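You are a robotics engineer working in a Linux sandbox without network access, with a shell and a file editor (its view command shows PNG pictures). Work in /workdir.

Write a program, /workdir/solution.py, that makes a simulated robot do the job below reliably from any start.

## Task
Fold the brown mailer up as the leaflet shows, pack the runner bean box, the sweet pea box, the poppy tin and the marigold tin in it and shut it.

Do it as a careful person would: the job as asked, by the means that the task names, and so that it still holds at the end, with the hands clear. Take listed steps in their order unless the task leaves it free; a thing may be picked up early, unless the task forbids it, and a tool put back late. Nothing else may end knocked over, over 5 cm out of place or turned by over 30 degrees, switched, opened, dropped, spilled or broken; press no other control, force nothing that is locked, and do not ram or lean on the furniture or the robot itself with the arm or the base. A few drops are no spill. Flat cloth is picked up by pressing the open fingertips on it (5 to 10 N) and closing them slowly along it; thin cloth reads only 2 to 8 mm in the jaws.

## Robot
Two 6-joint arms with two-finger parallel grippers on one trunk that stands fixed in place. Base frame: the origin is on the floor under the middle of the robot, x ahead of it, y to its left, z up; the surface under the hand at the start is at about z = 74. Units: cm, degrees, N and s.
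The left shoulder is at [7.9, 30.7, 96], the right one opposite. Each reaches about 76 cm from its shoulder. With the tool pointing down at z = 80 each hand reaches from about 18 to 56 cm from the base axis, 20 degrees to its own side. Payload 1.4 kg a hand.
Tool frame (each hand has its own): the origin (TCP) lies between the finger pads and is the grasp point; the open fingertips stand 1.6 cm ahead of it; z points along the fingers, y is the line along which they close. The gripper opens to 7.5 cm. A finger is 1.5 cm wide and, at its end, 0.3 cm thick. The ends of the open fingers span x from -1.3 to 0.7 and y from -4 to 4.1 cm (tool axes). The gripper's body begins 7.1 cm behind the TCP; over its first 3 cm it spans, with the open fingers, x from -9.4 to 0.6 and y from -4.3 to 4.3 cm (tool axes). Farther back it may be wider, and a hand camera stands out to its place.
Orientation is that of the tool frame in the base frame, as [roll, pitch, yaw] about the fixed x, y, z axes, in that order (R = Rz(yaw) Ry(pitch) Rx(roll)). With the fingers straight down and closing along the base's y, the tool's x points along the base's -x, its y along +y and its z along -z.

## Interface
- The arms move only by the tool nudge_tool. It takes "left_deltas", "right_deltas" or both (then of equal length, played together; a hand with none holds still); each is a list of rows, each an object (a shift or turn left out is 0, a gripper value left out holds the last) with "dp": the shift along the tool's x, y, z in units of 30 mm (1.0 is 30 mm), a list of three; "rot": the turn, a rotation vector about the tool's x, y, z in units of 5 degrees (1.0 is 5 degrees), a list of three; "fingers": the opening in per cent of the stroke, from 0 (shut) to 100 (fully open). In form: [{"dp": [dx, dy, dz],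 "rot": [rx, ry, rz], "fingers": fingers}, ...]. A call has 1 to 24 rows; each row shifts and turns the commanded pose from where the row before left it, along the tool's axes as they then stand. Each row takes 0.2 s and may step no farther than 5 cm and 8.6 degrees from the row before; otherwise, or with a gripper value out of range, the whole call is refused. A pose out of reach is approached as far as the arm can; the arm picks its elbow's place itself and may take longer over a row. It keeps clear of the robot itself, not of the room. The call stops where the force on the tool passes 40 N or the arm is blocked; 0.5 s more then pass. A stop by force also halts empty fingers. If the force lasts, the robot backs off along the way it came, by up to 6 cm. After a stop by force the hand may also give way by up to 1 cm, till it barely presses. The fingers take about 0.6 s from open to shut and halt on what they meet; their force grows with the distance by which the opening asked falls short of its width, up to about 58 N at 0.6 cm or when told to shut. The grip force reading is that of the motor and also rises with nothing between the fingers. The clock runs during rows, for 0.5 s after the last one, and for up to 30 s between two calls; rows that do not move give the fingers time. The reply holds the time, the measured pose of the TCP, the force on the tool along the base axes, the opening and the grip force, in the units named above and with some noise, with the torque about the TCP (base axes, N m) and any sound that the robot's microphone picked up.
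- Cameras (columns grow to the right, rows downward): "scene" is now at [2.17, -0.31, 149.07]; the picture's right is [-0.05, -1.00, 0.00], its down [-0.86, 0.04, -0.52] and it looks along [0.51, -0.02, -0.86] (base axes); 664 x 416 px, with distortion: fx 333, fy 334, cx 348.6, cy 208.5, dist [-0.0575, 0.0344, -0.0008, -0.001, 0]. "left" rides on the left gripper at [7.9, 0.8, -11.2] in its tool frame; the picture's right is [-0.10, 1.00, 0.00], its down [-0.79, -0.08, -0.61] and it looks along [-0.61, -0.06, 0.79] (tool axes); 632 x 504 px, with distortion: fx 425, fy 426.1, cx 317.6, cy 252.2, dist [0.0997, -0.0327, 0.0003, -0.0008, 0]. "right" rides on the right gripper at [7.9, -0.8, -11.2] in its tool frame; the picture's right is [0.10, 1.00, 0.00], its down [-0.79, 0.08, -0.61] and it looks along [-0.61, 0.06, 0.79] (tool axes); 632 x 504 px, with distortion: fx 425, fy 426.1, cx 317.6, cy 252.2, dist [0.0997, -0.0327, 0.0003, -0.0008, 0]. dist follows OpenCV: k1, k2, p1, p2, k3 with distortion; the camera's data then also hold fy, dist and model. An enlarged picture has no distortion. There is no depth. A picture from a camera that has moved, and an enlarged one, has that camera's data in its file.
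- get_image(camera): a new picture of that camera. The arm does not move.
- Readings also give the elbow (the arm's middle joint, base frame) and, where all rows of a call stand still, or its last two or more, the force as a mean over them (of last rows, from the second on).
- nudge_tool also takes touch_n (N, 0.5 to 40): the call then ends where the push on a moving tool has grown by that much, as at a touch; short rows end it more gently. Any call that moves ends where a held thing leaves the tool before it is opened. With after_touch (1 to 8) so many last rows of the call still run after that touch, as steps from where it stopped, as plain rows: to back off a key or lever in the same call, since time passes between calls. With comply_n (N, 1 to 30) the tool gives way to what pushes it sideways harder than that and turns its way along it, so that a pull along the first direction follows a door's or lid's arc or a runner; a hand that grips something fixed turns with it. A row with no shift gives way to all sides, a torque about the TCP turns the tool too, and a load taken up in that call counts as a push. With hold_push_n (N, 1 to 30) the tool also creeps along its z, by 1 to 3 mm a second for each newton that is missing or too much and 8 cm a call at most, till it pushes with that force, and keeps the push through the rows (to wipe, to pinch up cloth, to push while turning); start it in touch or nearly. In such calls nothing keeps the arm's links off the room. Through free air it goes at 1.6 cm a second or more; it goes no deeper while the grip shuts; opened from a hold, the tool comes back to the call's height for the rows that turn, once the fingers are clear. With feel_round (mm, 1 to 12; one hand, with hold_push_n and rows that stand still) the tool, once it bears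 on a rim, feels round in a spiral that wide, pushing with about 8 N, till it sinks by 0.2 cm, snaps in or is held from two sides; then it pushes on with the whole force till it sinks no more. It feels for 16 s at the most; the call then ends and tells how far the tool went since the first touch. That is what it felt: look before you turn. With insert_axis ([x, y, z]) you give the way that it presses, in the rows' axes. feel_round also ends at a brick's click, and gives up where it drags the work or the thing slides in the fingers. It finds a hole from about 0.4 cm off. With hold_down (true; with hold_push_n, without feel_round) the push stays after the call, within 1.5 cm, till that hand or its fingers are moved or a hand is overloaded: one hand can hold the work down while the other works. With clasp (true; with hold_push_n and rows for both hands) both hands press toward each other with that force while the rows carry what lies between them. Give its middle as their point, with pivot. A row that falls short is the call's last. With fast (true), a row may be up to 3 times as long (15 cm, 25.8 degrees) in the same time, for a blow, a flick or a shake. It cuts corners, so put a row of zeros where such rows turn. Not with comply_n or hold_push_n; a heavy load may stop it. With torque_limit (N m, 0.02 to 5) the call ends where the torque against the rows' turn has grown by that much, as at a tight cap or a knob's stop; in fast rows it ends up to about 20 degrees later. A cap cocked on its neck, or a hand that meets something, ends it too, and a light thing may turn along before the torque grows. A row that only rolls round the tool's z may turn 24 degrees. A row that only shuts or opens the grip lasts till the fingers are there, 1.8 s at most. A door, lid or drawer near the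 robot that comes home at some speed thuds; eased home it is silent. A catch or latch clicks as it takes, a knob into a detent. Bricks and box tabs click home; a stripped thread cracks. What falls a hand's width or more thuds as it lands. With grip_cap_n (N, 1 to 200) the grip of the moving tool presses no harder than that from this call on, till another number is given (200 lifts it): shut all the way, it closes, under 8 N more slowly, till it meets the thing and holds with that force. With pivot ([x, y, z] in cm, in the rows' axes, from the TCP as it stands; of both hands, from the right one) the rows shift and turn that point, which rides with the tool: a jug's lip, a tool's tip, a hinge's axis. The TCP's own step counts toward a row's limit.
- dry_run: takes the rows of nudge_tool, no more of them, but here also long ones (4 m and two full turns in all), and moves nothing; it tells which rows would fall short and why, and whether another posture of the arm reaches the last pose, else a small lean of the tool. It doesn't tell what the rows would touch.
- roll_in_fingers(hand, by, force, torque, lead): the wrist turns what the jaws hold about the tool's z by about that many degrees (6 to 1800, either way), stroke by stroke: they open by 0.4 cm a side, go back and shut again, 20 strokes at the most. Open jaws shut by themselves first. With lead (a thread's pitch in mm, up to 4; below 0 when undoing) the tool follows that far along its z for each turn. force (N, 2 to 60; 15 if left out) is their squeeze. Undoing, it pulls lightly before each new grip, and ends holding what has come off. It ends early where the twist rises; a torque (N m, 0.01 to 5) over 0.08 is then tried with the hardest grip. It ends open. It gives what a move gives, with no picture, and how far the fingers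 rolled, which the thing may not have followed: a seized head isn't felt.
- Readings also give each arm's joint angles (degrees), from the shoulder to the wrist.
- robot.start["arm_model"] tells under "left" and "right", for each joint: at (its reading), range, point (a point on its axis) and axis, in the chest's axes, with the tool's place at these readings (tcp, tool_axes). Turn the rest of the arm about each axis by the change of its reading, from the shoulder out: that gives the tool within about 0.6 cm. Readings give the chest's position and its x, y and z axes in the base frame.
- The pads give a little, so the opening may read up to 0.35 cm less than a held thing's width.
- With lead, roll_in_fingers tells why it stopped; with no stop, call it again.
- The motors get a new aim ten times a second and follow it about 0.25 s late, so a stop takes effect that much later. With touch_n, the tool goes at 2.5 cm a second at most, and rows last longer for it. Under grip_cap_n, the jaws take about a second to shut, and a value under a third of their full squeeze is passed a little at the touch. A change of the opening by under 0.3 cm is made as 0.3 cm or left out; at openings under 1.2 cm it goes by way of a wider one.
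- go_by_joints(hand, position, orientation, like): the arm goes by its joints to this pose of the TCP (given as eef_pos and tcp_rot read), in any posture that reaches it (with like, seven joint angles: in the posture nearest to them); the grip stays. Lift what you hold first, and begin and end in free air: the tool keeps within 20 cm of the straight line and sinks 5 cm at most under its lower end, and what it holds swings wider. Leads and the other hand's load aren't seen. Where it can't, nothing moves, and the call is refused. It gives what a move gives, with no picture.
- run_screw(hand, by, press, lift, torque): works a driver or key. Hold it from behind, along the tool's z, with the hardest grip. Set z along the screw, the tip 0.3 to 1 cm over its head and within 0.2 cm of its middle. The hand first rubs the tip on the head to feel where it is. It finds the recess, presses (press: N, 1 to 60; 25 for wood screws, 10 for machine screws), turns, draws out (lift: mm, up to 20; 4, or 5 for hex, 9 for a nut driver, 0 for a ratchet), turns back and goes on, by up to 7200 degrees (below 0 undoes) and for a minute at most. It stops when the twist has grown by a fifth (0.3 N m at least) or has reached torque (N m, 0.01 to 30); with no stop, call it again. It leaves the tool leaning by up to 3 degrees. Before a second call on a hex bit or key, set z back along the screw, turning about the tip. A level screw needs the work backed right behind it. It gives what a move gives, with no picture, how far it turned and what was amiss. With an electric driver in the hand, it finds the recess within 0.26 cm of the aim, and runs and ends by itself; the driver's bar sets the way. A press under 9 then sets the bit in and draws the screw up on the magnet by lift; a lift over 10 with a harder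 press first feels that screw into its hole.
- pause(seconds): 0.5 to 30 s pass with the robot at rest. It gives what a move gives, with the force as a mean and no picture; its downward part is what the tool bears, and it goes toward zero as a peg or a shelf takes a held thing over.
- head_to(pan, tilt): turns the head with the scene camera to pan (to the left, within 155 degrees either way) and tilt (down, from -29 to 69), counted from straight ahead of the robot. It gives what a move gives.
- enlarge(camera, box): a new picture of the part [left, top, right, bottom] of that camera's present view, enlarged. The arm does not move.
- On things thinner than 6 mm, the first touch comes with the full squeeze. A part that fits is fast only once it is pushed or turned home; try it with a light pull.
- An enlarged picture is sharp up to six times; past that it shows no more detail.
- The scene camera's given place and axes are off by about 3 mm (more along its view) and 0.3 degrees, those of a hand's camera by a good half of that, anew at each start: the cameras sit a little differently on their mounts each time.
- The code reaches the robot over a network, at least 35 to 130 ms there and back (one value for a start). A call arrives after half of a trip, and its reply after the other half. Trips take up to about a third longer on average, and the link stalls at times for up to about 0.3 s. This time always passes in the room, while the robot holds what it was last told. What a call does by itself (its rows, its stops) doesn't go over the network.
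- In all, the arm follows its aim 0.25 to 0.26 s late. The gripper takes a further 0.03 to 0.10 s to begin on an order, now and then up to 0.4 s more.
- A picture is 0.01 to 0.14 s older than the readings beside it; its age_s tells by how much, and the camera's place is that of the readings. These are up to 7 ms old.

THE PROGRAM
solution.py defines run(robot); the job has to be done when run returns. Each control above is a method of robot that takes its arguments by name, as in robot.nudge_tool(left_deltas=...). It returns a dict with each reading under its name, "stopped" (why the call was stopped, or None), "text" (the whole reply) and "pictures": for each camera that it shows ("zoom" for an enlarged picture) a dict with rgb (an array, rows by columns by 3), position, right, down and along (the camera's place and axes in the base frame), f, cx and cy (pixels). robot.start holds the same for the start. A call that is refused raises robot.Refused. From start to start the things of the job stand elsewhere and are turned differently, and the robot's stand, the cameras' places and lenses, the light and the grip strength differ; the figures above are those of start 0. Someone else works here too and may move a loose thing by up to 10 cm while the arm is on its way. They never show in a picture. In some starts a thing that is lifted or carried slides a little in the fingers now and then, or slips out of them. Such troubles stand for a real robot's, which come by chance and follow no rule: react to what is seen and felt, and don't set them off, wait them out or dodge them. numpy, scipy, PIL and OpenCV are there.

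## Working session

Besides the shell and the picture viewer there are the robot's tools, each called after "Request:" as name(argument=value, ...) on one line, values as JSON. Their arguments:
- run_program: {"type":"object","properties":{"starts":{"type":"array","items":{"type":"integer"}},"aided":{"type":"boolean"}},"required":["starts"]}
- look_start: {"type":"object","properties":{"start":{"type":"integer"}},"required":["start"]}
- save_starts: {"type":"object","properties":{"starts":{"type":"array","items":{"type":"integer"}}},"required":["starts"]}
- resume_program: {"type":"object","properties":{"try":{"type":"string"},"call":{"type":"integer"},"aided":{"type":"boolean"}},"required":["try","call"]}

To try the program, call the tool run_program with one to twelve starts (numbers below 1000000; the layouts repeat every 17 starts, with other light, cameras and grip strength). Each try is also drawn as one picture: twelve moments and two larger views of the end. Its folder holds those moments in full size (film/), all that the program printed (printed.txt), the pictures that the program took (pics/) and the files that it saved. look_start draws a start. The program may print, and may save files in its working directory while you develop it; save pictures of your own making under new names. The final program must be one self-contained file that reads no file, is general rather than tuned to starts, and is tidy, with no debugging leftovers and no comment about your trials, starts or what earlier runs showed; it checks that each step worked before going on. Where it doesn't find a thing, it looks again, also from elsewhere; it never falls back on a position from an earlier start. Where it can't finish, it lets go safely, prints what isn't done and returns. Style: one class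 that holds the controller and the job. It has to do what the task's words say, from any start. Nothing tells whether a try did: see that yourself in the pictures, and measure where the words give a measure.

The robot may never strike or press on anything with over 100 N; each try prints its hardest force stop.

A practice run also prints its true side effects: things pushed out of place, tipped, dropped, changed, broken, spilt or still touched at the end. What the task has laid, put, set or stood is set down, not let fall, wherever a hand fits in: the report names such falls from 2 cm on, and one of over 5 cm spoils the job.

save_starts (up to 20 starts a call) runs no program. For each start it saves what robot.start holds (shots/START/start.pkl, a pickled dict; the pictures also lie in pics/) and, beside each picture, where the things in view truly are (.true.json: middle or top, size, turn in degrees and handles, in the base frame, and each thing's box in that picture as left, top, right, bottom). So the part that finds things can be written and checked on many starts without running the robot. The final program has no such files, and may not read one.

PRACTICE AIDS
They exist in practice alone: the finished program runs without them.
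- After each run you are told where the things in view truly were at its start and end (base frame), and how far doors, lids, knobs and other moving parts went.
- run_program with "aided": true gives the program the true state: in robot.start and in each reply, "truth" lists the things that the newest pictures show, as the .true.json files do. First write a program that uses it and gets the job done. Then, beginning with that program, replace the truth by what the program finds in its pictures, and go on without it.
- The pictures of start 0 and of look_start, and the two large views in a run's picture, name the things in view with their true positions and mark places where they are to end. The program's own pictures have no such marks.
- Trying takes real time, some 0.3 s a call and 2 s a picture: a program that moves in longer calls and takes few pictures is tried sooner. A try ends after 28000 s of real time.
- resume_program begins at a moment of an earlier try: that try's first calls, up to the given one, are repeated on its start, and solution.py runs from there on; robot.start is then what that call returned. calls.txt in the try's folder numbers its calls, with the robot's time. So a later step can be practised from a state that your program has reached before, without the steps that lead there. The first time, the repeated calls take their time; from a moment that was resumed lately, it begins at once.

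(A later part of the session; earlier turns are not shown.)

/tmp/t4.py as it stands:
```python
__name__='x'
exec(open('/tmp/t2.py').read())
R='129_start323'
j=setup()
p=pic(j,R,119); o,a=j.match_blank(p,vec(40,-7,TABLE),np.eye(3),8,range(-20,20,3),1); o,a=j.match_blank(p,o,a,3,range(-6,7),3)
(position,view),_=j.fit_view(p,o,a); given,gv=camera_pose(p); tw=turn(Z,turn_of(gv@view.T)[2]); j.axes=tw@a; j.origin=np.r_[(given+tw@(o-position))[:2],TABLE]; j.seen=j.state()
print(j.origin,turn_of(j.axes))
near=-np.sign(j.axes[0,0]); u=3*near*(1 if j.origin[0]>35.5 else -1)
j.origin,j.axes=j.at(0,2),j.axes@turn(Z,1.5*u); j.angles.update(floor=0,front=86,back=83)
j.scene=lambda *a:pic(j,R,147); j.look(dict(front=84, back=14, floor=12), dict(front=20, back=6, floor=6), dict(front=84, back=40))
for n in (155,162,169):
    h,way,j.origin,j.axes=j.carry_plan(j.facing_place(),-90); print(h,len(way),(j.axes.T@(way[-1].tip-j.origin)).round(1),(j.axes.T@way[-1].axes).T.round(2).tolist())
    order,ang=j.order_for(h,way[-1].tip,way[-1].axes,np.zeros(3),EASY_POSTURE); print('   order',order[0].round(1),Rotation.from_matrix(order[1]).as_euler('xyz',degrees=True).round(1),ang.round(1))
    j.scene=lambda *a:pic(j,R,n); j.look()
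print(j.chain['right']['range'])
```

```bash
cd /workdir; cat src/i_job.py; cat src/z_dev.py; cat dev/lib.py; cat dev/final.py; python3 /tmp/t4.py
```

```text
    # ----- The job -----

    def repeat(self, action, done, *outcomes, tries=4):
        """Act and look until the mailer is as wanted. Outcomes are what a failed try may leave."""
        for _ in range(tries):
            if done():
                return
            try:
                action()
            except Interrupted as trouble:
                print(f"Looking again: {trouble}.")
                self.log("INTERRUPTED", trouble)
                self.let_go()
            self.look(*outcomes)
        if not done():
            raise Unfinished("the card does not stay as it should")

    def prepare(self):
        """Find the table and the blank, and calibrate both arms on the blank."""
        self.move({hand: [(None, None, 0)] for hand in HANDS})
        self.park()
        for head in HEAD_VIEWS:
            self.robot.head_to(**head)
            try:
                self.survey()
                self.find_blank()
                break
            except Unfinished as trouble:
                print(f"Looking again: {trouble}.")
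        else:
            raise Unfinished("the flat mailer was not found")
        for hand in HANDS:
            self.calibrate(hand)

    def face_robot(self):
        if len(self.locked) == 2:
            self.repeat(self.square_up, lambda: self.is_facing(1.3), tries=6)
        elif not self.is_facing(2):
            self.repeat(self.drag if self.locked else self.carry, self.is_facing, tries=6)

    def do_walls(self):
        self.place_blank()
        self.repeat(self.raise_walls, lambda: min(self.angles["front"], self.angles["back"]) > 72,
                    dict(front=84, back=14, floor=12), dict(front=20, back=6, floor=6), dict(front=84, back=40))
        self.repeat(self.carry, self.is_facing, tries=6)

    def do_ears(self):
        for hand in HANDS[::-1]:
            self.repeat(lambda: self.fold_ears(hand), lambda: not self.ears_out(hand), dict(front=78, back=66))

    def do_side(self, hand):
        def parts(*angles):
            return {f"{hand} {part}": angle for part, angle in zip(LOCKED_SIDE, angles)}

        def act():
            if self.angles[hand + " outer"] < 15 and self.ears_out(hand):
                self.fold_ears(hand)
            else:
                self.lock_side(hand)

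        self.clicks = 0
        self.repeat(act, lambda: self.clicks >= 2 and self.angles[hand + " outer"] > 80,
                    parts(0, 2, 14), parts(48, 15, 25), parts(50, 45, 60), tries=5)
        self.angles.update(locked_side(hand))
        self.seen = self.state()
        self.locked.append(hand)
        self.press_side(hand)

    def do_creases(self):
        for hand in HANDS:
            self.repeat(lambda: self.crease_wing(hand), lambda: self.angles[hand + " wing"] > 85, {hand + " wing": 62})
        self.repeat(self.crease_flap, lambda: self.angles["flap"] > 28)

    def do_lid(self):
        self.repeat(self.tuck, lambda: self.angles["lid"] > 86,
                    dict(lid=24, flap=58), dict(lid=44, flap=50), dict(lid=55, flap=35))

    def steps(self):
        return {"finding the mailer": self.prepare,
                "laying the seed packs aside": self.clear_table,
                "raising the front and back walls": self.do_walls,
                "folding the ears in": self.do_ears,
                "locking the right side": lambda: self.do_side("right"),
                "locking the left side": lambda: self.do_side("left"),
                "packing the seeds": self.pack,
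                "bending the wings and the flap in": self.do_creases,
                "shutting the lid": self.do_lid}

    def work(self):
        steps = self.steps()
        for k, step in enumerate(steps.values()):
            try:
                step()
            except (Unfinished, self.robot.Refused) as trouble:
                print(f"Stopped, as {trouble}. Not done: {'; '.join(list(steps)[k:])}.")
                with suppress(self.robot.Refused):
                    self.let_go()
                    self.park()
                return
        print("The mailer is folded, packed and shut.")
    # ----- development only -----
    calls = 0
    clicks = 0
    astray = False
    shots = 0
    truth = None
    def log(self, *a):
        with open('log.txt', 'a') as f: print('[%.0f/%d]' % (self.reply['time'], getattr(self.robot, 'n', 0)), *a, file=f)
    def dev_set(self, **k): self.__dict__.update(k)
    def dev_route(self, hand, spread, best, least, ends):
        if least > 3: self.log('route', hand, round(spread), len(best), round(least, 1), np.round(ends, 1))
    def dev_inside(self, name, shown, opening):
        t = (self.truth or {}).get(name)
        self.log('in', name, 'area %.1f u %.1f' % (shown.sum() / 16, opening[shown, 0].sum() / max(shown.sum(), 1)), *(['true', (self.axes.T @ (t['centre'] - self.origin)).round(1), t['yaw'], t['tilt']] if t else []))
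    def dev_look(self, picture, guesses, loose, found, misfit):
        import pickle
        ab = lambda k: ''.join(w[0] for w in k.split()) if ' ' in k else k
        self.shots += 1; d = dict(pic=picture, guesses=[tuple(g) for g in guesses], found=tuple(found), top=self.top, leaflet=self.leaflet, locked=list(self.locked)); err = ''
        if 'brown mailer' in (self.truth or {}):
            m = self.truth['brown mailer']; n = self.robot.n; A = self.truth_angles(n); d.update(truth=m, angles=A)
            e = found.axes.T @ (found.origin - m['centre'])
            err = '| err %.1f %.1f/%.0f ' % (*e[:2], wrap(turn_of(found.axes)[2] - m['yaw'])) + ' '.join('%s:%.0f' % (ab(k), a) for k, a in A.items() if abs(a - found.angles[k]) > 5) + (' tilt %s' % m['tilt'] if m['tilt'] else '')
        pickle.dump(d, open('view%02d.pkl' % self.shots, 'wb'))
        skip = [h + ' ' + p for h in self.locked for p in LOCKED_SIDE]
        self.log('LOOK%d' % self.shots, '%.1f %.1f/%.0f' % (*found.origin[:2], turn_of(found.axes)[2]), ' '.join('%s:%.0f' % (ab(k), a) for k, a in found.angles.items() if abs(a) > 5 and k not in skip), 'mis %.3f' % misfit, err)
    def trace(self, deltas):
        self.note(self.reply)
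        extra=[l[:110] for l in self.reply['text'].split('\n') if not l.startswith(('time','left_','right_','chest','head','left joints','right joints')) and 'as much as was asked' not in l and 'stops so far' not in l and 'heard: click' not in l]
        if extra: self.log('!!', extra); open('stops.txt','a').write('call %d\n%s\n%s\n' % (self.robot.n, self.reply['text'], {h: (a.tip, a.axes[:,2], a.push) for h, a in self.aim.items()}))
    def note(self, r):
        if self.truth is None: self.truth = {}
        for t in r.get('truth', []): self.truth[t['name'].replace('brown mailer ', '')] = dict(t, when=self.robot.n)
    def true_angles(self):
        return {''.join(w[0] for w in k.split()): round(t['now']) for k, t in self.truth.items() if 'now' in t and abs(t['now']) > 1.5 and t['when'] >= self.robot.n - 1 and not (k.split()[0] in self.locked and 'wing' not in k) and not (self.locked and k in ('front wall', 'back wall'))}
    def show(self, tag, *hands):
        m = self.truth.get('brown mailer', {})
        self.log(tag, *['%s uvw %s lag %s' % (h[0], (self.axes.T @ (self.tip(h)[0] - self.origin)).round(1), (self.axes.T @ self.lag(h)).round(1)) for h in hands], str(self.true_angles()).replace("'", ''), self.where())
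    def st(self, tag, *hands):
        self.log(tag,str(self.true_angles()).replace("'",'').replace(': ',':').replace(', ',' '),*['%s(%.1f %.1f %.1f) F(%.0f %.0f %.0f)'%(h[0],*(self.axes.T@(self.tip(h)[0]-self.origin)),*(self.axes.T@self.reply[h+'_ft_force'])) for h in hands],self.where())
    def sl(self, tag, h):
        A=self.truth_angles(); self.log(tag,'gap %.2f grip %.0f'%(self.gap(h),self.reply[h+'_gripper_force']),'o%.1f t%.1f i%.1f f%.0f b%.0f'%tuple(A.get(k,-1) for k in (h+' outer',h+' top',h+' inner','front','back')),'(%.1f %.1f %.1f) Fz %.0f'%(*(self.axes.T@(self.tip(h)[0]-self.origin)),self.reply[h+'_ft_force'][2]),'CLICK'*self.clicks)
    def sync(self):
        m=self.truth['brown mailer']; self.origin=vec(*m['centre'][:2],TABLE); self.axes=turn(Z,m['yaw']); self.angles=self.truth_angles()
    def truth_angles(self, since=0):
        N={'front wall':'front','back wall':'back','tuck flap':'flap'}
        return {N.get(k,k).replace('lid wing','wing').replace('wall top','top').replace(' wall',''):t['now'] for k,t in self.truth.items() if 'now' in t and t['when'] >= since}
    def where(self):
        if 'brown mailer' not in self.truth: return ''
        m = self.truth['brown mailer']; d = self.axes.T @ (m['centre'] - self.origin)
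        return 'box %.1f %.1f %.1f/%.0f%s' % (*d, wrap(m['yaw'] - turn_of(self.axes)[2]), ' tilt %s' % m['tilt'] if m['tilt'] else '')
    def snap(self, name, where=(0, 3, 3), r=16):
        if isinstance(where, str):
            p = self.hand_view(where)
        else:
            p = self.scene([self.at(*where)], r)
        self.shots += 1; cv2.imwrite('s%02d_%s.png' % (self.shots, name), p['rgb'][:, :, ::-1]); return p
    def save(self, name):
        import pickle, os
        d = {k: v for k, v in self.__dict__.items() if k != 'robot'}; d['aim'] = {h: tuple(a) for h, a in self.aim.items()}; d['packs'] = {k: tuple(p) for k, p in self.packs.items()}; d['seen'] = tuple(self.seen)
        pickle.dump((d, self.robot.n), open(name + '.ck', 'wb')); self.log('CHECKPOINT', name, os.path.basename(os.getcwd()), 'call', self.robot.n)
    @classmethod
    def load(cls, robot, path):
        import pickle
        d, n = pickle.load(open('/workdir/runs/' + path + '.ck', 'rb')); j = cls.__new__(cls); j.__dict__.update(d); j.robot = Spy(robot, j); j.robot.n = n; j.aim = {h: Waypoint(*a) for h, a in j.aim.items()}; j.packs = {k: Pack(*p) for k, p in d.get('packs', {}).items()}; j.seen = State(*d['seen']) if 'seen' in d else None; return j
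    @classmethod
    def fresh(cls, robot):
        j = cls(robot); j.robot = Spy(robot, j); j.note(robot.start); return j

class Spy:
    def __init__(s, r, j): s.r = r; s.n = 0; s.j = j; s.start = r.start; s.Refused = r.Refused
    def __getattr__(s, k):
        def f(**kw):
            out = getattr(s.r, k)(**kw); s.n += 1; s.j.note(out); return out
        return f
np.set_printoptions(precision=2, suppress=True, linewidth=220)
"""offline access to the src chunks"""
import glob,pickle,sys
src=''.join(open(f).read() for f in sorted(glob.glob('/workdir/src/[a-y]_*.py')))+open('/workdir/src/z_dev.py').read()+open('/workdir/dev/x1.py').read()
exec(compile(src,'all','exec'))
class Fake:
    class Refused(Exception): pass
    def __init__(s,start): s.start=start
def start(n): return pickle.load(open(f'/workdir/shots/{n}/start.pkl','rb'))
def ck(path): return MailerJob.load(Fake(None),path)
"""build the final solution.py: src without the development lines"""
import ast,glob,sys,re
text=''.join(open(f).read() for f in sorted(glob.glob('/workdir/src/[a-y]_*.py')))
drop=set()
for n in ast.walk(ast.parse(text)):
    if isinstance(n,ast.Expr) and isinstance(n.value,ast.Call) and isinstance(n.value.func,ast.Attribute) and getattr(n.value.func.value,'id','')=='self':
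        a=n.value.func.attr
        if a in('log','st','sl','trace') or a.startswith('dev_'): drop|=set(range(n.lineno,n.end_lineno+1))
text=''.join(l for k,l in enumerate(text.splitlines(True),1) if k not in drop).rstrip()+'\n\n\ndef run(robot):\n    MailerJob(robot).work()\n'
out=sys.argv[1] if len(sys.argv)>1 else '/workdir/solution.py'
open(out,'w').write(text); tree=ast.parse(text); g={}; exec(compile(text,out,'exec'),g)
names=[n for n in ast.walk(tree)]
used={n.id for n in names if isinstance(n,ast.Name) and isinstance(n.ctx,ast.Load)}|{n.attr for n in names if isinstance(n,ast.Attribute) and isinstance(n.ctx,ast.Load)}
print('unused globals/methods',[k for k in list(g)+list(vars(g['MailerJob'])) if k not in used and not k.startswith('__')])
attrs={n.attr for n in names if isinstance(n,ast.Attribute) and getattr(n.value,'id','')=='self' and isinstance(n.ctx,ast.Store)}
print('unused attrs',attrs-used,'unknown attrs',{n.attr for n in names if isinstance(n,ast.Attribute) and getattr(n.value,'id','')=='self'}-attrs-set(vars(g['MailerJob'])))
for f in names:
    if isinstance(f,ast.FunctionDef):
        st={n.id for n in ast.walk(f) if isinstance(n,ast.Name) and isinstance(n.ctx,ast.Store)}|{a.arg for a in f.args.args}
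        ld={n.id for n in ast.walk(f) if isinstance(n,ast.Name) and isinstance(n.ctx,ast.Load)}
        if st-ld-{'_','self'}: print('unused in',f.name,st-ld-{'_','self'})
print(len(text.splitlines()),'lines; long:',[k for k,l in enumerate(text.splitlines(),1) if len(l)>120])
[40.56 -7.36 74.  ] [0.   0.   5.32]
LOOK1 40.8 -5.3/1 front:88 back:84 lfe:-8 lbe:-6 lt:6 rfe:-6 mis 0.000 
right 8 [ 6.  -5.8  3.1] [[-1.0, -0.0, 0.0], [0.0, 1.0, 0.03], [0.0, 0.03, -1.0]]
   order [35.6 -9.6 78.4] [-174.9    1.    99. ] [ 27.5  33.6 108.4  43.2  89.3 108.5]
LOOK2 40.4 -1.9/-78 front:65 back:84 lfe:-6 lbe:-7 rfe:-6 rbe:-6 mis 0.000 
right 9 [ 3.  -6.9  2.8] [[1.0, 0.0, 0.0], [-0.0, -0.91, -0.42], [0.0, 0.42, -0.91]]
   order [33.2 -6.3 77.8] [-159.8   -3.5  -92. ] [ 53.6  34.4 112.7  23.9 108.5 -36.5]
LOOK3 40.8 -1.8/-78 front:66 back:83 lfe:-6 lbe:-7 rfe:-7 rbe:-7 mis 0.000 
right 9 [ 3.  -6.9  2.8] [[1.0, 0.0, 0.0], [-0.0, -0.91, -0.41], [0.0, 0.41, -0.91]]
   order [33.2 -6.3 77.9] [-160.4   -3.5  -92. ] [ 53.3  34.5 112.3  24.5 108.  -36.6]
LOOK4 40.9 -1.7/-78 front:66 back:83 lfe:-6 lbe:-7 rfe:-7 rbe:-6 mis 0.000 
[[-148.  173.]
 [ -88.  118.]
 [   2.  175.]
 [ -88.   88.]
 [   2.  178.]
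 [-118.  118.]]
```

```bash
cd /workdir; cat src/a_head.py
```

```text
"""Fold a roll-end mailer, pack four seed packs in it and shut it.

Lengths are in cm and angles in degrees. The mailer's own axes are u (along its
length), v (from the front wall to the lid) and w (up from the table).
"""
import re
from collections import namedtuple
from contextlib import suppress
from itertools import permutations, product

import cv2
import numpy as np
from scipy.ndimage import map_coordinates
from scipy.optimize import least_squares
from scipy.spatial import KDTree
from scipy.spatial.transform import Rotation

X, Y, Z = np.eye(3)
DOWN = np.diag([-1.0, 1.0, -1.0])
HANDS = ("left", "right")
OTHER = {"left": "right", "right": "left"}
SIDE = {"left": -1, "right": 1}  # sign of u on each hand's side of the mailer
TABLE = 74.0
STAND_FRONT = 15.4  # of the block that carries the arms, 6 to 16 cm over the table
CARD = 0.28  # thickness
HEAD_VIEWS = [dict(pan=pan, tilt=tilt) for pan, tilt in ((0, 62), (12, 58), (-12, 58), (0, 67))]
# Poses (x, y, z, yaw, lean, opening) from which the left hand's camera sees under the stand and
# behind things. The right hand's are their mirror images.
LOOKOUTS = [(24, -2, 82.5, -135, 42, 0), (28, 28, 82.5, 90, 30, 0),
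            *product((30, 44), (42, 22, 2), (102,), (0,), (35,), (7.5,))]

TIP = np.array([-0.25, 0.0, 1.6])  # end of the shut fingers, in tool axes
JOINTS = [0, 1, 3, 4, 5, 6]
LINK_MASS = np.array([0.6, 1.45, 1.0, 0.45, 0.35, 1.0])
# Errors of an arm: joint zeros, mount, camera seat and sag per N m.
ERROR_MEAN = np.r_[np.zeros(18), 0.05, 0.03, 0.2, 0.35]
ERROR_SPREAD = np.r_[0.7, 0.7, 0.7, 3, 3, 3, [0.8] * 6, [0.17] * 6, 0.02, 0.03, 0.07, 0.15]
WRIST_PLAY = np.array([0, 0, 0, 0.15, 0.1, 0])
WRIST_BEND, ELBOW_BEND = 82, 38  # the most and the least that is asked of them
EASY_POSTURE = np.array([0.0, 40, 90, 30, 90, 0])
GENTLE_GRIP = 9  # N
STIFFNESS = np.array([70, 70, 70, 11, 9, 8])  # of the joints, N m per radian
# Balls (x, y, z from the fingertips, radius) that cover one finger, and the rest of the hand.
FINGER_BALLS = np.array([(0, 0, -0.8, 1.0), (-0.8, 0.3, -2.8, 1.9), (-2, 0.7, -5.5, 2.8), (-6, 0.7, -7.5, 2.6)])
HAND_BALLS = np.array([*product((-1.3, -7), (-2.5, 2.5), (-10,), (3,)), (-4.2, 0, -14, 3.6),
                       (-4.2, 0, -18, 3.6), (4, 0, -14, 1.5), (9, 0, -14, 2.6)])

HALF_BLANK = [
    (0, -10.38), (0.55, -10.53), (0.95, -10.92), (1.1, -11.45), (9.82, -11.45), (9.82, -11.27),
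    (12.53, -11.05), (15, -9.66), (15, -6.35), (14.62, -5.96), (15.92, -5.82), (15.92, -5.4),
    (22.16, -5.08), (22.16, 5.08), (15.92, 5.4), (15.92, 5.82), (14.62, 5.96), (15, 6.38),
    (15, 9.73), (12.53, 11.09), (9.82, 11.27), (9.82, 11.5), (8.98, 11.5), (8.98, 11.7),
    (9.98, 11.92), (10.97, 12.48), (11.97, 13.47), (12.96, 14.85), (13.82, 16.39), (13.82, 20.1),
    (8.98, 21.8), (8.98, 22.49), (8.47, 22.49), (8.47, 25.5), (8.2, 26.5), (7.25, 27.4),
    (6.25, 27.68), (0, 27.68)]
OUTLINE = np.array(HALF_BLANK + [(-u, v) for u, v in HALF_BLANK[-2:0:-1]])
SLOTS = [np.array([(9.2, 1.78), (9.2, 4.16), (9.65, 4.16), (9.65, 1.78)])[::a * b] * (a, b)
         for a in (1, -1) for b in (1, -1)]
# Inside corners of the outline where a fingertip can stand, and the way that each opens.
NOTCHES = [(np.array([side * u, v, 0]), np.array([side * a, b, 0])) for side in (1, -1)
           for u, v, a, b in ((11.4, 11.9, 0.96, 0.28), (15.6, 6.4, 0.7, 0.7),
                              (15.6, -6.4, 0.7, -0.7), (9.1, 22.7, 0.7, 0.7))] + [(-10.9 * Y, -Y)]
HUB = np.array([0, 5.5, 0])  # the middle of the whole blank
TABLE_HUE, CARD_HUE, GREY_HUE = np.array([(-0.24, 0.22), (0.16, 0.27), (0.01, 0.02)])  # log(R/G), log(G/B)

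# Each panel's parent, a point on its crease, the way that it extends from there, and its
# corners in the flat blank. Of those in the middle only the half at +u is listed.
MIDDLE_PANELS = {
    "floor": (None, None, None, [(10.08, -5.65), (10.08, 5.65)]),
    "front": ("floor", (0, -5.65), (0, -1), [(9.82, -11.45), (9.82, -5.65)]),
    "back": ("floor", (0, 5.65), (0, 1), [(9.82, 5.65), (9.82, 11.46)]),
    "lid": ("back", (0, 11.46), (0, 1), [(8.98, 11.46), (8.98, 22.46)]),
    "flap": ("lid", (0, 22.46), (0, 1),
             [(8.47, 22.46), (8.47, 25.5), (8.2, 26.5), (7.25, 27.4), (6.25, 27.68)])}
SIDE_PANELS = {
    "front ear": ("front", (9.75, 0), (1, 0), [(9.75, -11.27), (12.53, -11.05), (15, -9.66),
                                              (15, -6.35), (14.62, -5.96), (9.75, -5.96)]),
    "back ear": ("back", (9.75, 0), (1, 0), [(9.75, 5.96), (14.62, 5.96), (15, 6.38),
                                            (15, 9.73), (12.53, 11.09), (9.75, 11.27)]),
    "wing": ("lid", (8.95, 0), (1, 0), [(8.95, 11.7), (9.98, 11.92), (10.97, 12.48), (11.97, 13.47),
                                       (12.96, 14.85), (13.82, 16.39), (13.82, 20.1), (8.95, 21.8)]),
    "outer": ("floor", (10.08, 0), (1, 0), [(10.08, -5.82), (15.9, -5.82), (15.9, 5.82), (10.08, 5.82)]),
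    "top": ("outer", (15.9, 0), (1, 0), [(15.9, -5.4), (16.57, -5.37), (16.57, 5.37), (15.9, 5.4)]),
    "inner": ("top", (16.57, 0), (1, 0), [(16.57, -5.37), (22.16, -5.08), (22.16, 5.08), (16.57, 5.37)])}
Panel = namedtuple("Panel", "parent crease way corners")
PANELS = {name: Panel(parent, crease, way, np.array(half + [(-u, v) for u, v in half[::-1]]))
          for name, (parent, crease, way, half) in MIDDLE_PANELS.items()}
PANELS.update({
    f"{hand} {name}": Panel(parent if parent in MIDDLE_PANELS else f"{hand} {parent}",
                            (side * crease[0], 0), (side, 0), np.array(corners[::side]) * (side, 1))
    for hand, side in SIDE.items() for name, (parent, crease, _, corners) in SIDE_PANELS.items()})

# Where the mailer stands, and how far each panel is folded (for the floor: tipped).
State = namedtuple("State", "origin axes angles")
FOLD_RANGE = {"floor": (0, 30), "front": (0, 96), "back": (0, 96), "lid": (-35, 95), "flap": (-35, 100),
              "ear": (-35, 120), "wing": (-35, 120), "outer": (0, 95), "top": (0, 110), "inner": (0, 115)}
LOCKED_SIDE = {"outer": 90, "top": 86, "inner": 93, "front ear": 90, "back ear": 90}

Kind = namedtuple("Kind", "size hue")
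PACKS = {"runner bean box": Kind((8.5, 5.2, 2.0), (-0.54, 0.51)),
         "sweet pea box": Kind((7.5, 4.8, 1.8), (0.37, -0.62)),
         "poppy tin": Kind((6.2, 4.2, 1.7), (1.05, 0.1)),
         "marigold tin": Kind((6.2, 4.2, 1.7), (0.55, 0.8))}
# A pack as it lies: the middle of its underside, its axes, and its size along them.
Pack = namedtuple("Pack", "foot axes size")
# A hand's hold on a pack: the fingertips' place and axes in the pack's axes, and its width there.
Grasp = namedtuple("Grasp", "hand tip axes width")

# Where the fingertips are to be, how far open, and the force (N) that they are to exert.
Waypoint = namedtuple("Waypoint", "tip axes opening push", defaults=(None, None, np.zeros(3)))


class Unfinished(Exception):
    """A step of the job could not be done."""


class Interrupted(Unfinished):
    """A try at a step went wrong on the way; after a new look it may be made again."""


def vec(*values):
    return np.array(values, float)


def unit(v):
    return np.asarray(v, float) / np.linalg.norm(v)


def sin(degrees):
    return np.sin(np.radians(degrees))


def cos(degrees):
    return np.cos(np.radians(degrees))


def wrap(degrees, period=360):
    return (degrees + period / 2) % period - period / 2


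def turn(axis, degrees=1.0):
    """Rotation matrix about a unit axis, or for a rotation vector in degrees."""
    return cv2.Rodrigues(np.radians(np.asarray(axis, float) * degrees))[0]


def turn_of(matrix):
    """Rotation vector, in degrees."""
    return Rotation.from_matrix(matrix).as_rotvec(degrees=True)


def frame(z, x):
    """Tool axes with the fingers along z and the camera's side toward x."""
    z = unit(z)
    x = unit(x - np.dot(x, z) * z)
    return np.column_stack([x, np.cross(z, x), z])


def locked_side(hand):
    """The angles that are fixed once the walls on this hand's side are locked."""
    return {"front": 89, "back": 89.5, **{f"{hand} {part}": angle for part, angle in LOCKED_SIDE.items()}}


def folded(angles):
    """For each panel, the rotation and shift that take it from the flat blank to its place."""
    tipped = turn(X, -angles.get("floor", 0))  # about the back crease
    poses = {"floor": (tipped, CARD / 2 * Z + 5.65 * (Y - tipped[:, 1]))}
    for name, (parent, crease, way, _) in PANELS.items():
        if parent:
            rotation, shift = poses[parent]
            bent = rotation @ turn((way[1], -way[0], 0), angles.get(name, 0))
            poses[name] = bent, shift + (rotation - bent)[:, :2] @ crease
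    return poses


def panel_points(corners, gap=1.5):
    """Points that cover a panel."""
    grid = np.array([*product(*map(np.arange, corners.min(0), corners.max(0), (gap, gap)))])
    return np.vstack([corners, along_edges(corners, gap)[0].reshape(-1, 2), grid[depth_in(corners, grid) > 0.5]])


def hues(picture):
    logs = np.log(cv2.GaussianBlur(picture["rgb"].astype(np.float32), (0, 0), 0.8) + 4)
    return logs[..., :2] - logs[..., 1:]


def colour_cast(picture):
    """The shift of hue at which a picture best shows the table, the card and the grey robot."""
    counts = np.histogram2d(*hues(picture).reshape(-1, 2).T, bins=100, range=[(-1, 1)] * 2)[0]
    counts = np.sqrt(cv2.GaussianBlur(counts, (0, 0), 1.5))
    fit = sum(np.roll(counts, -np.round(50 * hue).astype(int), (0, 1)) for hue in (TABLE_HUE, CARD_HUE, GREY_HUE))
    return vec(*np.unravel_index(fit.argmax(), fit.shape)) / 50 - 0.99


def camera_pose(picture):
    return picture["position"], np.column_stack([picture[k] for k in ("right", "down", "along")])


def posed(picture, position, axes):
    return dict(picture, position=position, right=axes[:, 0], down=axes[:, 1], along=axes[:, 2])


def project(picture, points):
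    """Pixels of points; those far outside the view come out negative."""
    d = np.asarray(points, float) - picture["position"]
    depth = d @ picture["along"]
    ahead = depth > 0.55 * np.linalg.norm(d, axis=-1)
    depth = np.where(ahead, depth, 1.0)
    x, y = d @ picture["right"] / depth, d @ picture["down"] / depth
    if "dist" in picture:
        k1, k2, p1, p2, k3 = picture["dist"]
        r2 = x * x + y * y
        gain = 1 + r2 * (k1 + r2 * (k2 + r2 * k3))
        x, y = (x * gain + 2 * p1 * x * y + p2 * (r2 + 2 * x * x),
                y * gain + 2 * p2 * x * y + p1 * (r2 + 2 * y * y))
    pixels = np.stack([picture["f"] * x + picture["cx"],
                       picture.get("fy", picture["f"]) * y + picture["cy"]], -1)
    return np.where(ahead[..., None], pixels, -99.0)


def in_view(picture, pixels, border=0):
    height, width = picture["rgb"].shape[:2]
    return np.all((pixels > border) & (pixels < vec(width, height) - 1 - border), axis=-1)


def sample(image, pixels):
    """Values of an image on a grid of pixels."""
    pixels = pixels.astype(np.float32)
    return cv2.remap(np.asarray(image, np.float32), pixels[..., 0], pixels[..., 1], cv2.INTER_LINEAR)


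def depth_in(polygon, points):
    """How far points lie inside a convex counter-clockwise polygon; negative outside."""
    edges = np.roll(polygon, -1, 0) - polygon
    inward = edges[:, ::-1] * (-1, 1) / np.linalg.norm(edges, axis=1)[:, None]
    return np.min(np.asarray(points)[..., :2] @ inward.T - np.sum(polygon * inward, axis=1), axis=-1)


def hand_hull(opening):
    """Outermost points of the fingers, the gripper's body and the camera, from the fingertips."""
    fingers = [(x, side * (opening / 2 + thick), z) for side in (-1, 1)
               for z, thick, back in ((0, 0.3, -0.6), (-2.6, 0.9, -2.8), (-5.6, 2.3, -5.8))
               for x in (back, 0.85)]
    return np.array(fingers + [*product((-9.2, -4, 0.9), (-4.3, 0, 4.3), (-8.7,)),
                               *product((10.6,), (-2, 2), (-12.3, -15.5))])


def off_stand(points):
    """How far points lie from the block that carries the arms."""
    return np.hypot(np.maximum(points[:, 0] - STAND_FRONT, 0), np.maximum(np.abs(points[:, 2] - 85) - 5.5, 0))


def hover(point):
    """Where the fingertips wait, a little short of a waypoint."""
    return point.tip - 4 * point.axes[:, 2] + 1.2 * Z


def along_edges(polygon, gap=0.4):
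    """Points along a counter-clockwise polygon, and the outward normals there."""
    points, normals = [], []
    for a, b in zip(polygon, np.roll(polygon, -1, 0)):
        length = np.linalg.norm(b - a)
        count = int(length / gap + 0.2)
        for k in range(count):
            points.append(a + (b - a) * (k + 0.5) / count)
            normals.append(vec(b[1] - a[1], a[0] - b[0]) / length)
    return np.array(points), np.array(normals)


def blank_model():
    """A map of the panels in the flat blank (10 cells a cm), their corners, and points on their edges.

    A corner is (panel, u, v, w). An edge point has its direction too, and 1 if it is a cut edge.
    """
    cells, corners, edges = np.full((600, 600), 255, np.uint8), [], []
    for k, panel in enumerate(PANELS.values()):
        cv2.fillConvexPoly(cells, np.round(10 * panel.corners + 300).astype(np.int32), k)
        corners += [(k, *corner, w) for corner in panel.corners for w in (-CARD / 2, CARD / 2)]
        for point, normal in zip(*along_edges(panel.corners, 0.7)):
            cut = all(depth_in(other.corners, point + 0.08 * normal) < 0 for other in PANELS.values())
            if cut or normal @ (panel.way or (0, 0)) < -0.999:
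                edges.append((k, *point, 0, -normal[1], normal[0], 0, cut))
    edges += [(0, *point, 0, -normal[1], normal[0], 0, 1)
              for slot in SLOTS for point, normal in zip(*along_edges(slot, 0.55))]
    return cells, np.array(corners), np.array(edges)


PANEL_MAP, CORNERS, EDGES = blank_model()


def panel_poses(state):
    """Rotations and shifts that take the panels from the flat blank into the room."""
    rotations, shifts = map(np.array, zip(*folded(state.angles).values()))
    return state.axes @ rotations, state.origin + shifts @ state.axes.T


def placed(poses, points):
    """Points of the flat blank, each with its panel's number in front, in the room."""
    panels = points[:, 0].astype(int)
    return np.einsum("nij,nj->ni", poses[0][panels], points[:, 1:4]) + poses[1][panels]


def silhouette(picture, poses):
    pixels = np.round(16 * project(picture, placed(poses, CORNERS))).astype(np.int32)
    shape = np.zeros(picture["rgb"].shape[:2], np.uint8)
    for corners in np.split(pixels, 1 + np.flatnonzero(np.diff(CORNERS[:, 0]))):
        cv2.fillConvexPoly(shape, cv2.convexHull(corners), 1, shift=4)
    return shape


def in_sight(picture, poses, points):
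    """Which points no panel hides from the camera."""
    rotations, shifts = poses
    eye = np.einsum("ki,kij->kj", picture["position"] - shifts, rotations)[:, None]
    local = (points - shifts[:, None]) @ rotations
    part = local[..., 2] / (local[..., 2] - eye[..., 2])
    cells = np.clip(10 * (local + part[..., None] * (eye - local)) + 300.5, 0, 599).astype(int)
    crossed = PANEL_MAP[cells[..., 1], cells[..., 0]] == np.arange(len(eye))[:, None]
    return ~np.any(crossed & (part > 0.004), axis=0)


def crowding(places, x, y, size, weight):
    """How many edges lie on one another at each edge point of a picture; they share their credit."""
    i, j = KDTree(places).query_pairs(0.75, output_type="ndarray").T
    i, j = np.r_[i, j], np.r_[j, i]
    dx, dy = (places[i] - places[j]).T
    near = (np.maximum(1 - np.abs(dx * x[i] + dy * y[i]) / 0.7, 0)
            * np.maximum(1 - np.abs(dx * y[i] - dy * x[i]) / 0.4, 0))
    return np.maximum((size + np.bincount(i, near * size[j], len(size))) / (0.7 * weight), 1)


def likeness(picture, evidence):
    """A function that tells how well a state of the mailer fits a picture's colours and edges."""
    level = cv2.GaussianBlur(np.log(picture["rgb"][..., 0].astype(np.float32) + 12), (0, 0), 0.8)
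    dy, dx = np.gradient(level)
    slopes = cv2.GaussianBlur(np.dstack([dy * dy, -2 * dx * dy, dx * dx]), (0, 0), 1.3)
    scale = picture["f"] / 80  # pixels to a cm
    onward = EDGES[:, :4] + np.pad(0.35 * EDGES[:, 4:7], ((0, 0), (1, 0)))
    contrast, weight = np.where(EDGES[:, 7], [[0.06], [1.0]], [[0.025], [0.4]])

    def score(state):
        poses = panel_poses(state)
        shape, points = silhouette(picture, poses), placed(poses, EDGES)
        pixels = project(picture, points)
        seen = in_sight(picture, poses, points) & in_view(picture, pixels)
        edges = 0
        if seen.any():
            pixels, ways = pixels[seen], (project(picture, placed(poses, onward)) - pixels)[seen]
            length = np.linalg.norm(ways, axis=1) + 1e-6
            x, y = ways.T / length
            energy = np.abs(np.sum(sample(slopes, pixels[None])[0] * np.c_[x * x, x * y, y * y], axis=1))
            size = 2 * length / scale * weight[seen]
            credit = energy / (energy + contrast[seen] ** 2) - 0.3
            edges = size / crowding(pixels / scale, x, y, size, weight[seen]) @ credit
        return cv2.mean(evidence, shape)[0] * cv2.countNonZero(shape) / scale ** 2 + edges

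    return score
```

```bash
cd /workdir; cat src/b_motion.py
```

```text
class MailerJob:
    """The controller of the two arms, and the job."""

    def __init__(self, robot):
        self.robot = robot
        self.reply = robot.start
        self.chain, self.camera_seat = {}, {}
        for hand in HANDS:
            model = robot.start["arm_model"][hand]
            chest = np.array(robot.start["chest position"])
            self.chain[hand] = dict(
                at=np.array(model["at"])[JOINTS], range=np.array(model["range"])[JOINTS],
                point=np.array(model["point"])[JOINTS] + chest,
                axis=np.array([unit(model["axis"][j]) for j in JOINTS]),
                tcp=model["tcp"] + chest,
                axes=Rotation.from_matrix(np.transpose(model["tool_axes"])).as_matrix())
            tcp, axes = self.reading(hand)
            position, view = camera_pose(robot.start["pictures"][hand])
            self.camera_seat[hand] = axes.T @ (position - tcp), axes.T @ view
        self.lens = {hand: robot.start["pictures"][hand] for hand in HANDS}
        self.cast = {camera: colour_cast(picture) for camera, picture in robot.start["pictures"].items()}
        self.errors = {hand: ERROR_MEAN.copy() for hand in HANDS}
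        self.command = {hand: self.reading(hand) for hand in HANDS}
        self.aim = {hand: Waypoint(*self.tip(hand)) for hand in HANDS}
        self.astray = False  # whether a cut move has left the commanded poses unknown
        self.clicks = 0
        self.scene_fix = np.zeros(3), np.eye(3)
        self.origin, self.axes, self.angles = None, None, dict.fromkeys(PANELS, 0.0)
        self.seen = None  # the mailer's state at the last look
        self.locked = []  # the hands on whose sides the walls are locked
        self.overview, self.top, self.leaflet = None, None, None
        self.middle = 0.0  # y of the place where the work is done
        self.packs = {}  # those on the table
        self.packed = {}  # those in the mailer: u of the middle, w of the top
        self.failed_grasps = []  # waypoints, since a pack was last held

    # ----- Kinematics -----

    def forward(self, hand, angles):
        """TCP, tool axes, and the joints' points and axes, by the nominal model."""
        chain = self.chain[hand]
        rotation, shift = np.eye(3), np.zeros(3)
        points, axes = [], []
        for point, axis, angle in zip(chain["point"], chain["axis"], angles - chain["at"]):
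            points.append(rotation @ point + shift)
            axes.append(rotation @ axis)
            rotation = rotation @ turn(axis, angle)
            shift = points[-1] - rotation @ point
        return (rotation @ chain["tcp"] + shift, rotation @ chain["axes"],
                np.array(points), np.array(axes))

    def inverse(self, hand, tcp, axes, guess=None):
        """Joint angles for a pose, and by how many degrees they stay within their ranges."""
        chain = self.chain[hand]
        angles = EASY_POSTURE if guess is None else guess
        for _ in range(40):
            now, now_axes, points, joint_axes = self.forward(hand, angles)
            miss = np.r_[tcp - now, 15 * cv2.Rodrigues(axes @ now_axes.T)[0].ravel()]
            if np.linalg.norm(miss) < 0.01:
                low, high = chain["range"].T
                return angles, min(np.min(angles - low), np.min(high - angles))
            jacobian = np.vstack([np.cross(joint_axes, now - points).T, 15 * joint_axes.T])
            step = np.degrees(np.linalg.solve(jacobian.T @ jacobian + (0.3 + miss @ miss) * np.eye(6),
                                              jacobian.T @ miss))
            angles = angles + step * min(1, 25 / np.abs(step).max())
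            angles[2] = max(angles[2], 1)
        return angles, -10 * np.linalg.norm(miss)

    def gravity_torques(self, hand, angles):
        tcp, axes, points, joint_axes = self.forward(hand, angles)
        centres = np.vstack([points[0], (points[1:4] + points[2:5]) / 2,
                             tcp + axes @ (-4.4, 0, -16.6), tcp + axes @ (-4, 0, -8.5)])
        moments = [LINK_MASS[j:] @ (centres[j:] - points[j]) for j in range(6)]
        return 0.0981 * np.sum(np.cross(moments, -Z) * joint_axes, axis=1)

    def true_pose(self, hand, angles, errors=None, torques=None):
        """Where the TCP truly is at these joint readings."""
        errors = self.errors[hand] if errors is None else errors
        torques = self.gravity_torques(hand, angles) if torques is None else torques
        sag = np.r_[0, errors[18:], 0] * torques + WRIST_PLAY * np.tanh(torques / 0.05)
        tcp, axes, points, _ = self.forward(hand, angles + errors[:6] + sag)
        mount = turn(errors[9:12])
        return points[0] + errors[6:9] + mount @ (tcp - points[0]), mount @ axes

    def true_camera(self, hand, tcp, axes, errors=None):
        errors = self.errors[hand] if errors is None else errors
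        position, view = self.camera_seat[hand]
        return tcp + axes @ (position + errors[12:15]), axes @ turn(errors[15:18]) @ view

    def reading(self, hand):
        return (np.array(self.reply[hand + "_eef_pos"]),
                Rotation.from_euler("xyz", self.reply[hand + "_tcp_rot"], degrees=True).as_matrix())

    def joints(self, hand, pose=None):
        """Joint angles at a pose as it is read (the present one by default)."""
        guess = np.array(self.reply[hand + "_joint angles"])[JOINTS]
        return self.inverse(hand, *(pose or self.reading(hand)), guess)[0]

    def tip(self, hand, pose=None):
        """True place of the fingertips' middle, and the true tool axes."""
        tcp, axes = self.true_pose(hand, self.joints(hand, pose))
        return tcp + axes @ TIP, axes

    def jacobian(self, hand, angles):
        """How the tip moves with the joints, in m per radian."""
        tcp, axes, points, joint_axes = self.forward(hand, angles)
        return np.cross(joint_axes, tcp + axes @ TIP - points).T / 100

    def order_for(self, hand, tip, axes, push, angles):
        """The pose to command so that the tip truly gets there and pushes with that force.

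        Where the wrist would bend or the elbow stretch too far, the hand leans as much as it must,
        and where the commanded pose would meet the stand, it pushes less.
        """
        for _ in range(15):
            read, read_axes, _, joint_axes = self.forward(hand, angles)
            tcp, true_axes = self.true_pose(hand, angles)
            order = tip - axes @ TIP + read - tcp, read_axes @ true_axes.T @ axes
            before, solved = angles, self.inverse(hand, *order, angles)[0]
            if solved[2] > ELBOW_BEND / 2:
                angles = solved
            lean = (0.6 * (solved[3] - np.clip(solved[3], -WRIST_BEND, WRIST_BEND))
                    + 0.12 * max(ELBOW_BEND - solved[2], 0))
            if abs(lean) > 0.4:
                axes = turn(joint_axes[3], -np.clip(lean, -4, 4)) @ axes
            elif np.abs(angles - before).max() < 1:
                break
        if push.any():
            give = np.degrees(push @ self.jacobian(hand, angles) / STIFFNESS)
            limits = self.chain[hand]["range"] + (1.5, -1.5)
            for part in np.linspace(1, 0.3, 15):
                order = self.forward(hand, np.clip(angles + part * give, *limits.T))[:2]
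                if off_stand(order[0] + (hand_hull(0) + TIP) @ order[1].T).min() > 0.6:
                    break
        return order, angles

    # ----- Motion -----

    def rows_through(self, ways, step, swing):
        """Cut the hands' waypoints into rows that they play together, slowing down toward the table."""
        rows = {hand: [] for hand in ways}
        last = {hand: self.aim[hand] for hand in ways}
        for k in range(max(len(way) for way in ways.values())):
            legs, count = {}, 1
            for hand, way in ways.items():
                start, goal = last[hand], Waypoint(*way[min(k, len(way) - 1)])
                last[hand] = goal = goal._replace(
                    tip=start.tip if goal.tip is None else np.array(goal.tip, float),
                    axes=start.axes if goal.axes is None else goal.axes)
                spin = turn_of(start.axes.T @ goal.axes)
                legs[hand] = start, goal, spin
                count = max(count, int(np.linalg.norm(goal.tip - start.tip) / step + 0.999),
                            int(np.linalg.norm(goal.push - start.push) / 3 + 0.999),
                            int(np.linalg.norm(spin) / swing + 0.999))
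            part = 0
            while part < 1:
                stride = 1 / count
                for start, goal, _ in legs.values():
                    sink = max(start.tip[2] - goal.tip[2], 1e-6)
                    stride = min(stride, max(0.4 * (start.tip[2] - part * sink - TABLE), 0.6) / sink)
                part = part + stride if part + stride < 0.999 else 1
                for hand, (start, goal, spin) in legs.items():
                    opening = goal.opening
                    if opening is not None and start.opening is not None:
                        opening = start.opening + part * (opening - start.opening)
                    rows[hand].append(Waypoint(
                        start.tip + part * (goal.tip - start.tip), start.axes @ turn(spin, part),
                        opening, start.push + part * (goal.push - start.push)))
        return rows

    def move(self, ways, step=4.0, swing=8.0, carrying=False, **options):
        """Play waypoints for one hand or both. False if the move was cut short.

        Card that snaps away from the fingers stops a call; unless carrying, the move goes on.
        """
        rows = self.rows_through(ways, step, swing)
        total = len(next(iter(rows.values())))
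        for first in range(0, total, 24):
            deltas = {hand + "_deltas": self.deltas(hand, rows[hand][first:first + 24])
                      for hand in rows}
            self.reply = self.robot.nudge_tool(**deltas, **options)
            self.trace(deltas)
            text = self.reply["text"]
            self.clicks += "".join(re.findall("heard:.*", text)).count("click")
            if self.reply["stopped"] or "out of reach" in text:
                aims, self.astray = dict(self.aim), True
                for hand in HANDS:
                    self.command[hand] = self.reading(hand)
                    self.aim[hand] = Waypoint(*self.tip(hand))
                slipped = re.search(r"row (\d+).*held thing left", text)
                if carrying or not slipped:
                    return False
                done = first + int(slipped[1]) - 1
                rest = {hand: rows[hand][done:] if hand in rows else [aims[hand]] for hand in HANDS}
                return self.move(rest, step, swing, **options)
        return True

    def go(self, ways, **options):
        """A move that has to run to its end."""
        if not self.move(ways, **options):
            raise Interrupted("a move was cut short")

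    def deltas(self, hand, rows):
        """The rows as steps from the commanded pose."""
        angles, steps = self.joints(hand, self.command[hand]), []
        for row in rows:
            (last, last_axes), aim = self.command[hand], self.aim[hand]
            shift, spin = np.zeros(3), np.zeros(3)
            if not all(np.allclose(row[k], aim[k]) for k in (0, 1, 3)):
                (order, axes), angles = self.order_for(hand, row.tip, row.axes, row.push, angles)
                shift, spin = last_axes.T @ (order - last), turn_of(last_axes.T @ axes)
                shift *= min(1, 4.9 / max(np.linalg.norm(shift), 1e-9))
                spin *= min(1, 8.5 / max(np.linalg.norm(spin), 1e-9))
            steps.append({"dp": (shift / 3).tolist(), "rot": (spin / 5).tolist()})
            if row.opening is not None:
                steps[-1]["fingers"] = float(np.clip(row.opening / 7.5 * 100, 0, 100))
            self.command[hand] = last + last_axes @ shift, last_axes @ turn(spin)
            self.aim[hand] = row if row.opening is not None else row._replace(opening=aim.opening)
        return steps

    def lag(self, hand):
        """How far the tip stays from its aim: the push that it gives, as by a spring."""
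        return self.tip(hand)[0] - self.aim[hand][0]

    def gap(self, hand):
        return self.reply[hand + "_finger_gap"]

    def arm_balls(self, hand, angles, opening):
        """Centres and radii of balls that cover the hand, the wrist and the forearm."""
        tcp, axes, points, _ = self.forward(hand, angles + self.errors[hand][:6])
        finger = FINGER_BALLS + (0, opening / 2, 0, 0)
        balls = np.vstack([finger, finger * (1, -1, 1, 1), HAND_BALLS])
        centres = tcp + (balls[:, :3] + TIP) @ axes.T
        motor = points[4] + 0.6 * (points[4] - tcp - axes @ (-4.4, 0, -16.6))
        return (np.vstack([centres, motor, (motor + points[3]) / 2, np.linspace(points[3], points[2], 6)[:3]]),
                np.r_[balls[:, 3], 4, 4.2, 4.2, 4.2, 4.2])

    def card_points(self):
        """Points that cover the mailer as it now stands."""
        return self.origin + np.vstack([panel_points(PANELS[name].corners) @ rotation[:, :2].T + shift
                                        for name, (rotation, shift) in folded(self.angles).items()]) @ self.axes.T

    def obstacles(self, hand):
        """Points on the mailer, on the packs and round the other arm."""
        points = [self.card_points()] + [pack.foot + pack.size * (a, b, 1) @ pack.axes.T
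                                         for pack in self.packs.values() for a, b in product((-0.5, 0, 0.5), repeat=2)]
        other = OTHER[hand]
        centres, radii = self.arm_balls(other, self.joints(other), self.gap(other))
        points += [centres + (radii[:, None] + 1) * way for way in (X, -X, Y, -Y, Z, -Z)]
        return KDTree(np.vstack(points))

    def clearance(self, hand, angles, opening, obstacles):
        """How far the arm stays from the things, the table, the stand and what is beside the table."""
        centres, radii = self.arm_balls(hand, angles, opening)
        _, y, z = centres.T
        distances = (obstacles.query(centres)[0], z - TABLE, 1 - depth_in(self.leaflet, centres), off_stand(centres),
                     6 + y - self.top[:, 1].min(), 6 + self.top[:, 1].max() - y)
        return np.min(distances - radii)

    def route(self, hand, first, last, opening):
        """Joint angles on a way between two postures that gives the obstacles a wide berth."""
        def leg(a, b):
            return np.linspace(a, b, int(np.abs((b - a) * (1.5, 1.5, 1.5, 1, 1, 0.7)).max() / 7) + 2)[1:]

        if self.origin is None:
            return leg(first, last)
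        obstacles, rng = self.obstacles(hand), np.random.default_rng(0)
        ends = [self.clearance(hand, angles, opening, obstacles) for angles in (first, last)]
        low, high = (self.chain[hand]["range"] + (8, -8)).T
        best, least = None, np.inf
        for spread in np.r_[0, np.linspace(3, 22, 250)]:
            via = first + rng.uniform(0.15, 0.85, 6 if spread else 1) * (last - first)
            via = np.clip(via + spread * rng.normal(size=6), low, high)
            path = np.vstack([leg(first, via), leg(via, last)])
            cost = 0.01 * len(path)
            for k, angles in enumerate(path[:-1]):
                wanted = min(3.5, ends[0] + 0.5 * k, ends[1] + 0.5 * (len(path) - 2 - k))
                cost += max(wanted - self.clearance(hand, angles, opening, obstacles), 0) ** 2
                if cost > least:
                    break
            if cost < least:
                best, least = path, cost
                if cost < 0.01 * len(path) + 0.1:
                    break
        self.dev_route(hand, spread, best, least, ends)
        return best

    def way_to(self, hand, tip, axes, opening=None):
        """Waypoints that take a free hand to a pose by its joints, never below both its ends."""
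        last = self.order_for(hand, tip, axes, np.zeros(3), EASY_POSTURE)[1]
        path = self.route(hand, self.joints(hand, self.command[hand]), last, max(self.gap(hand), opening or 0))
        floor, way = min(self.aim[hand].tip[2], tip[2]), []
        for angles in path[:-1]:
            tcp, turned = self.true_pose(hand, angles)
            way.append(Waypoint(np.maximum(tcp + turned @ TIP, (-np.inf, -np.inf, floor)), turned, opening))
        return way + [Waypoint(tip, axes, opening)]

    def park(self):
        """Draw the hands up and take them out of the scene camera's view."""
        places = {hand: vec(26, -46 * SIDE[hand], 96) for hand in HANDS}
        for _ in range(3):
            ways = {hand: [(np.r_[aim.tip[:2], TABLE + 7], None)]
                    for hand, aim in self.aim.items() if aim.tip[2] < TABLE + 5}
            if ways:
                self.move(ways)
            ways = {hand: self.way_to(hand, place, DOWN) for hand, place in places.items()
                    if np.linalg.norm(self.aim[hand].tip - place) > 2}
            if not ways or self.move(ways, step=4.8):
                break
            self.let_go()
        for hand in HANDS if self.astray else ():
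            with suppress(self.robot.Refused):
                self.reply = self.robot.go_by_joints(
                    hand=hand, position=(places[hand] + Z).tolist(), orientation=[180, 0, 180])
                self.command[hand] = places[hand] + Z, DOWN
                self.aim[hand] = Waypoint(*self.tip(hand, self.command[hand]))
        self.astray = False

    def let_go(self):
        """Open the fingers that hold something, and draw both hands back the way that they point."""
        ways = {}
        for hand in HANDS:
            (tip, axes), gap = self.tip(hand), self.gap(hand)
            opening = 0 if gap < 0.1 else 2.5 if gap < 0.6 else 7.5
            ways[hand] = [(tip, axes, opening)] * 3 + [(tip - 9 * axes[:, 2] + Z, axes)]
        self.move(ways, step=1.5, grip_cap_n=200)

    def at(self, u, v, w=0.0):
        """A point given in the mailer's axes."""
        return self.origin + self.axes @ vec(u, v, w)
```

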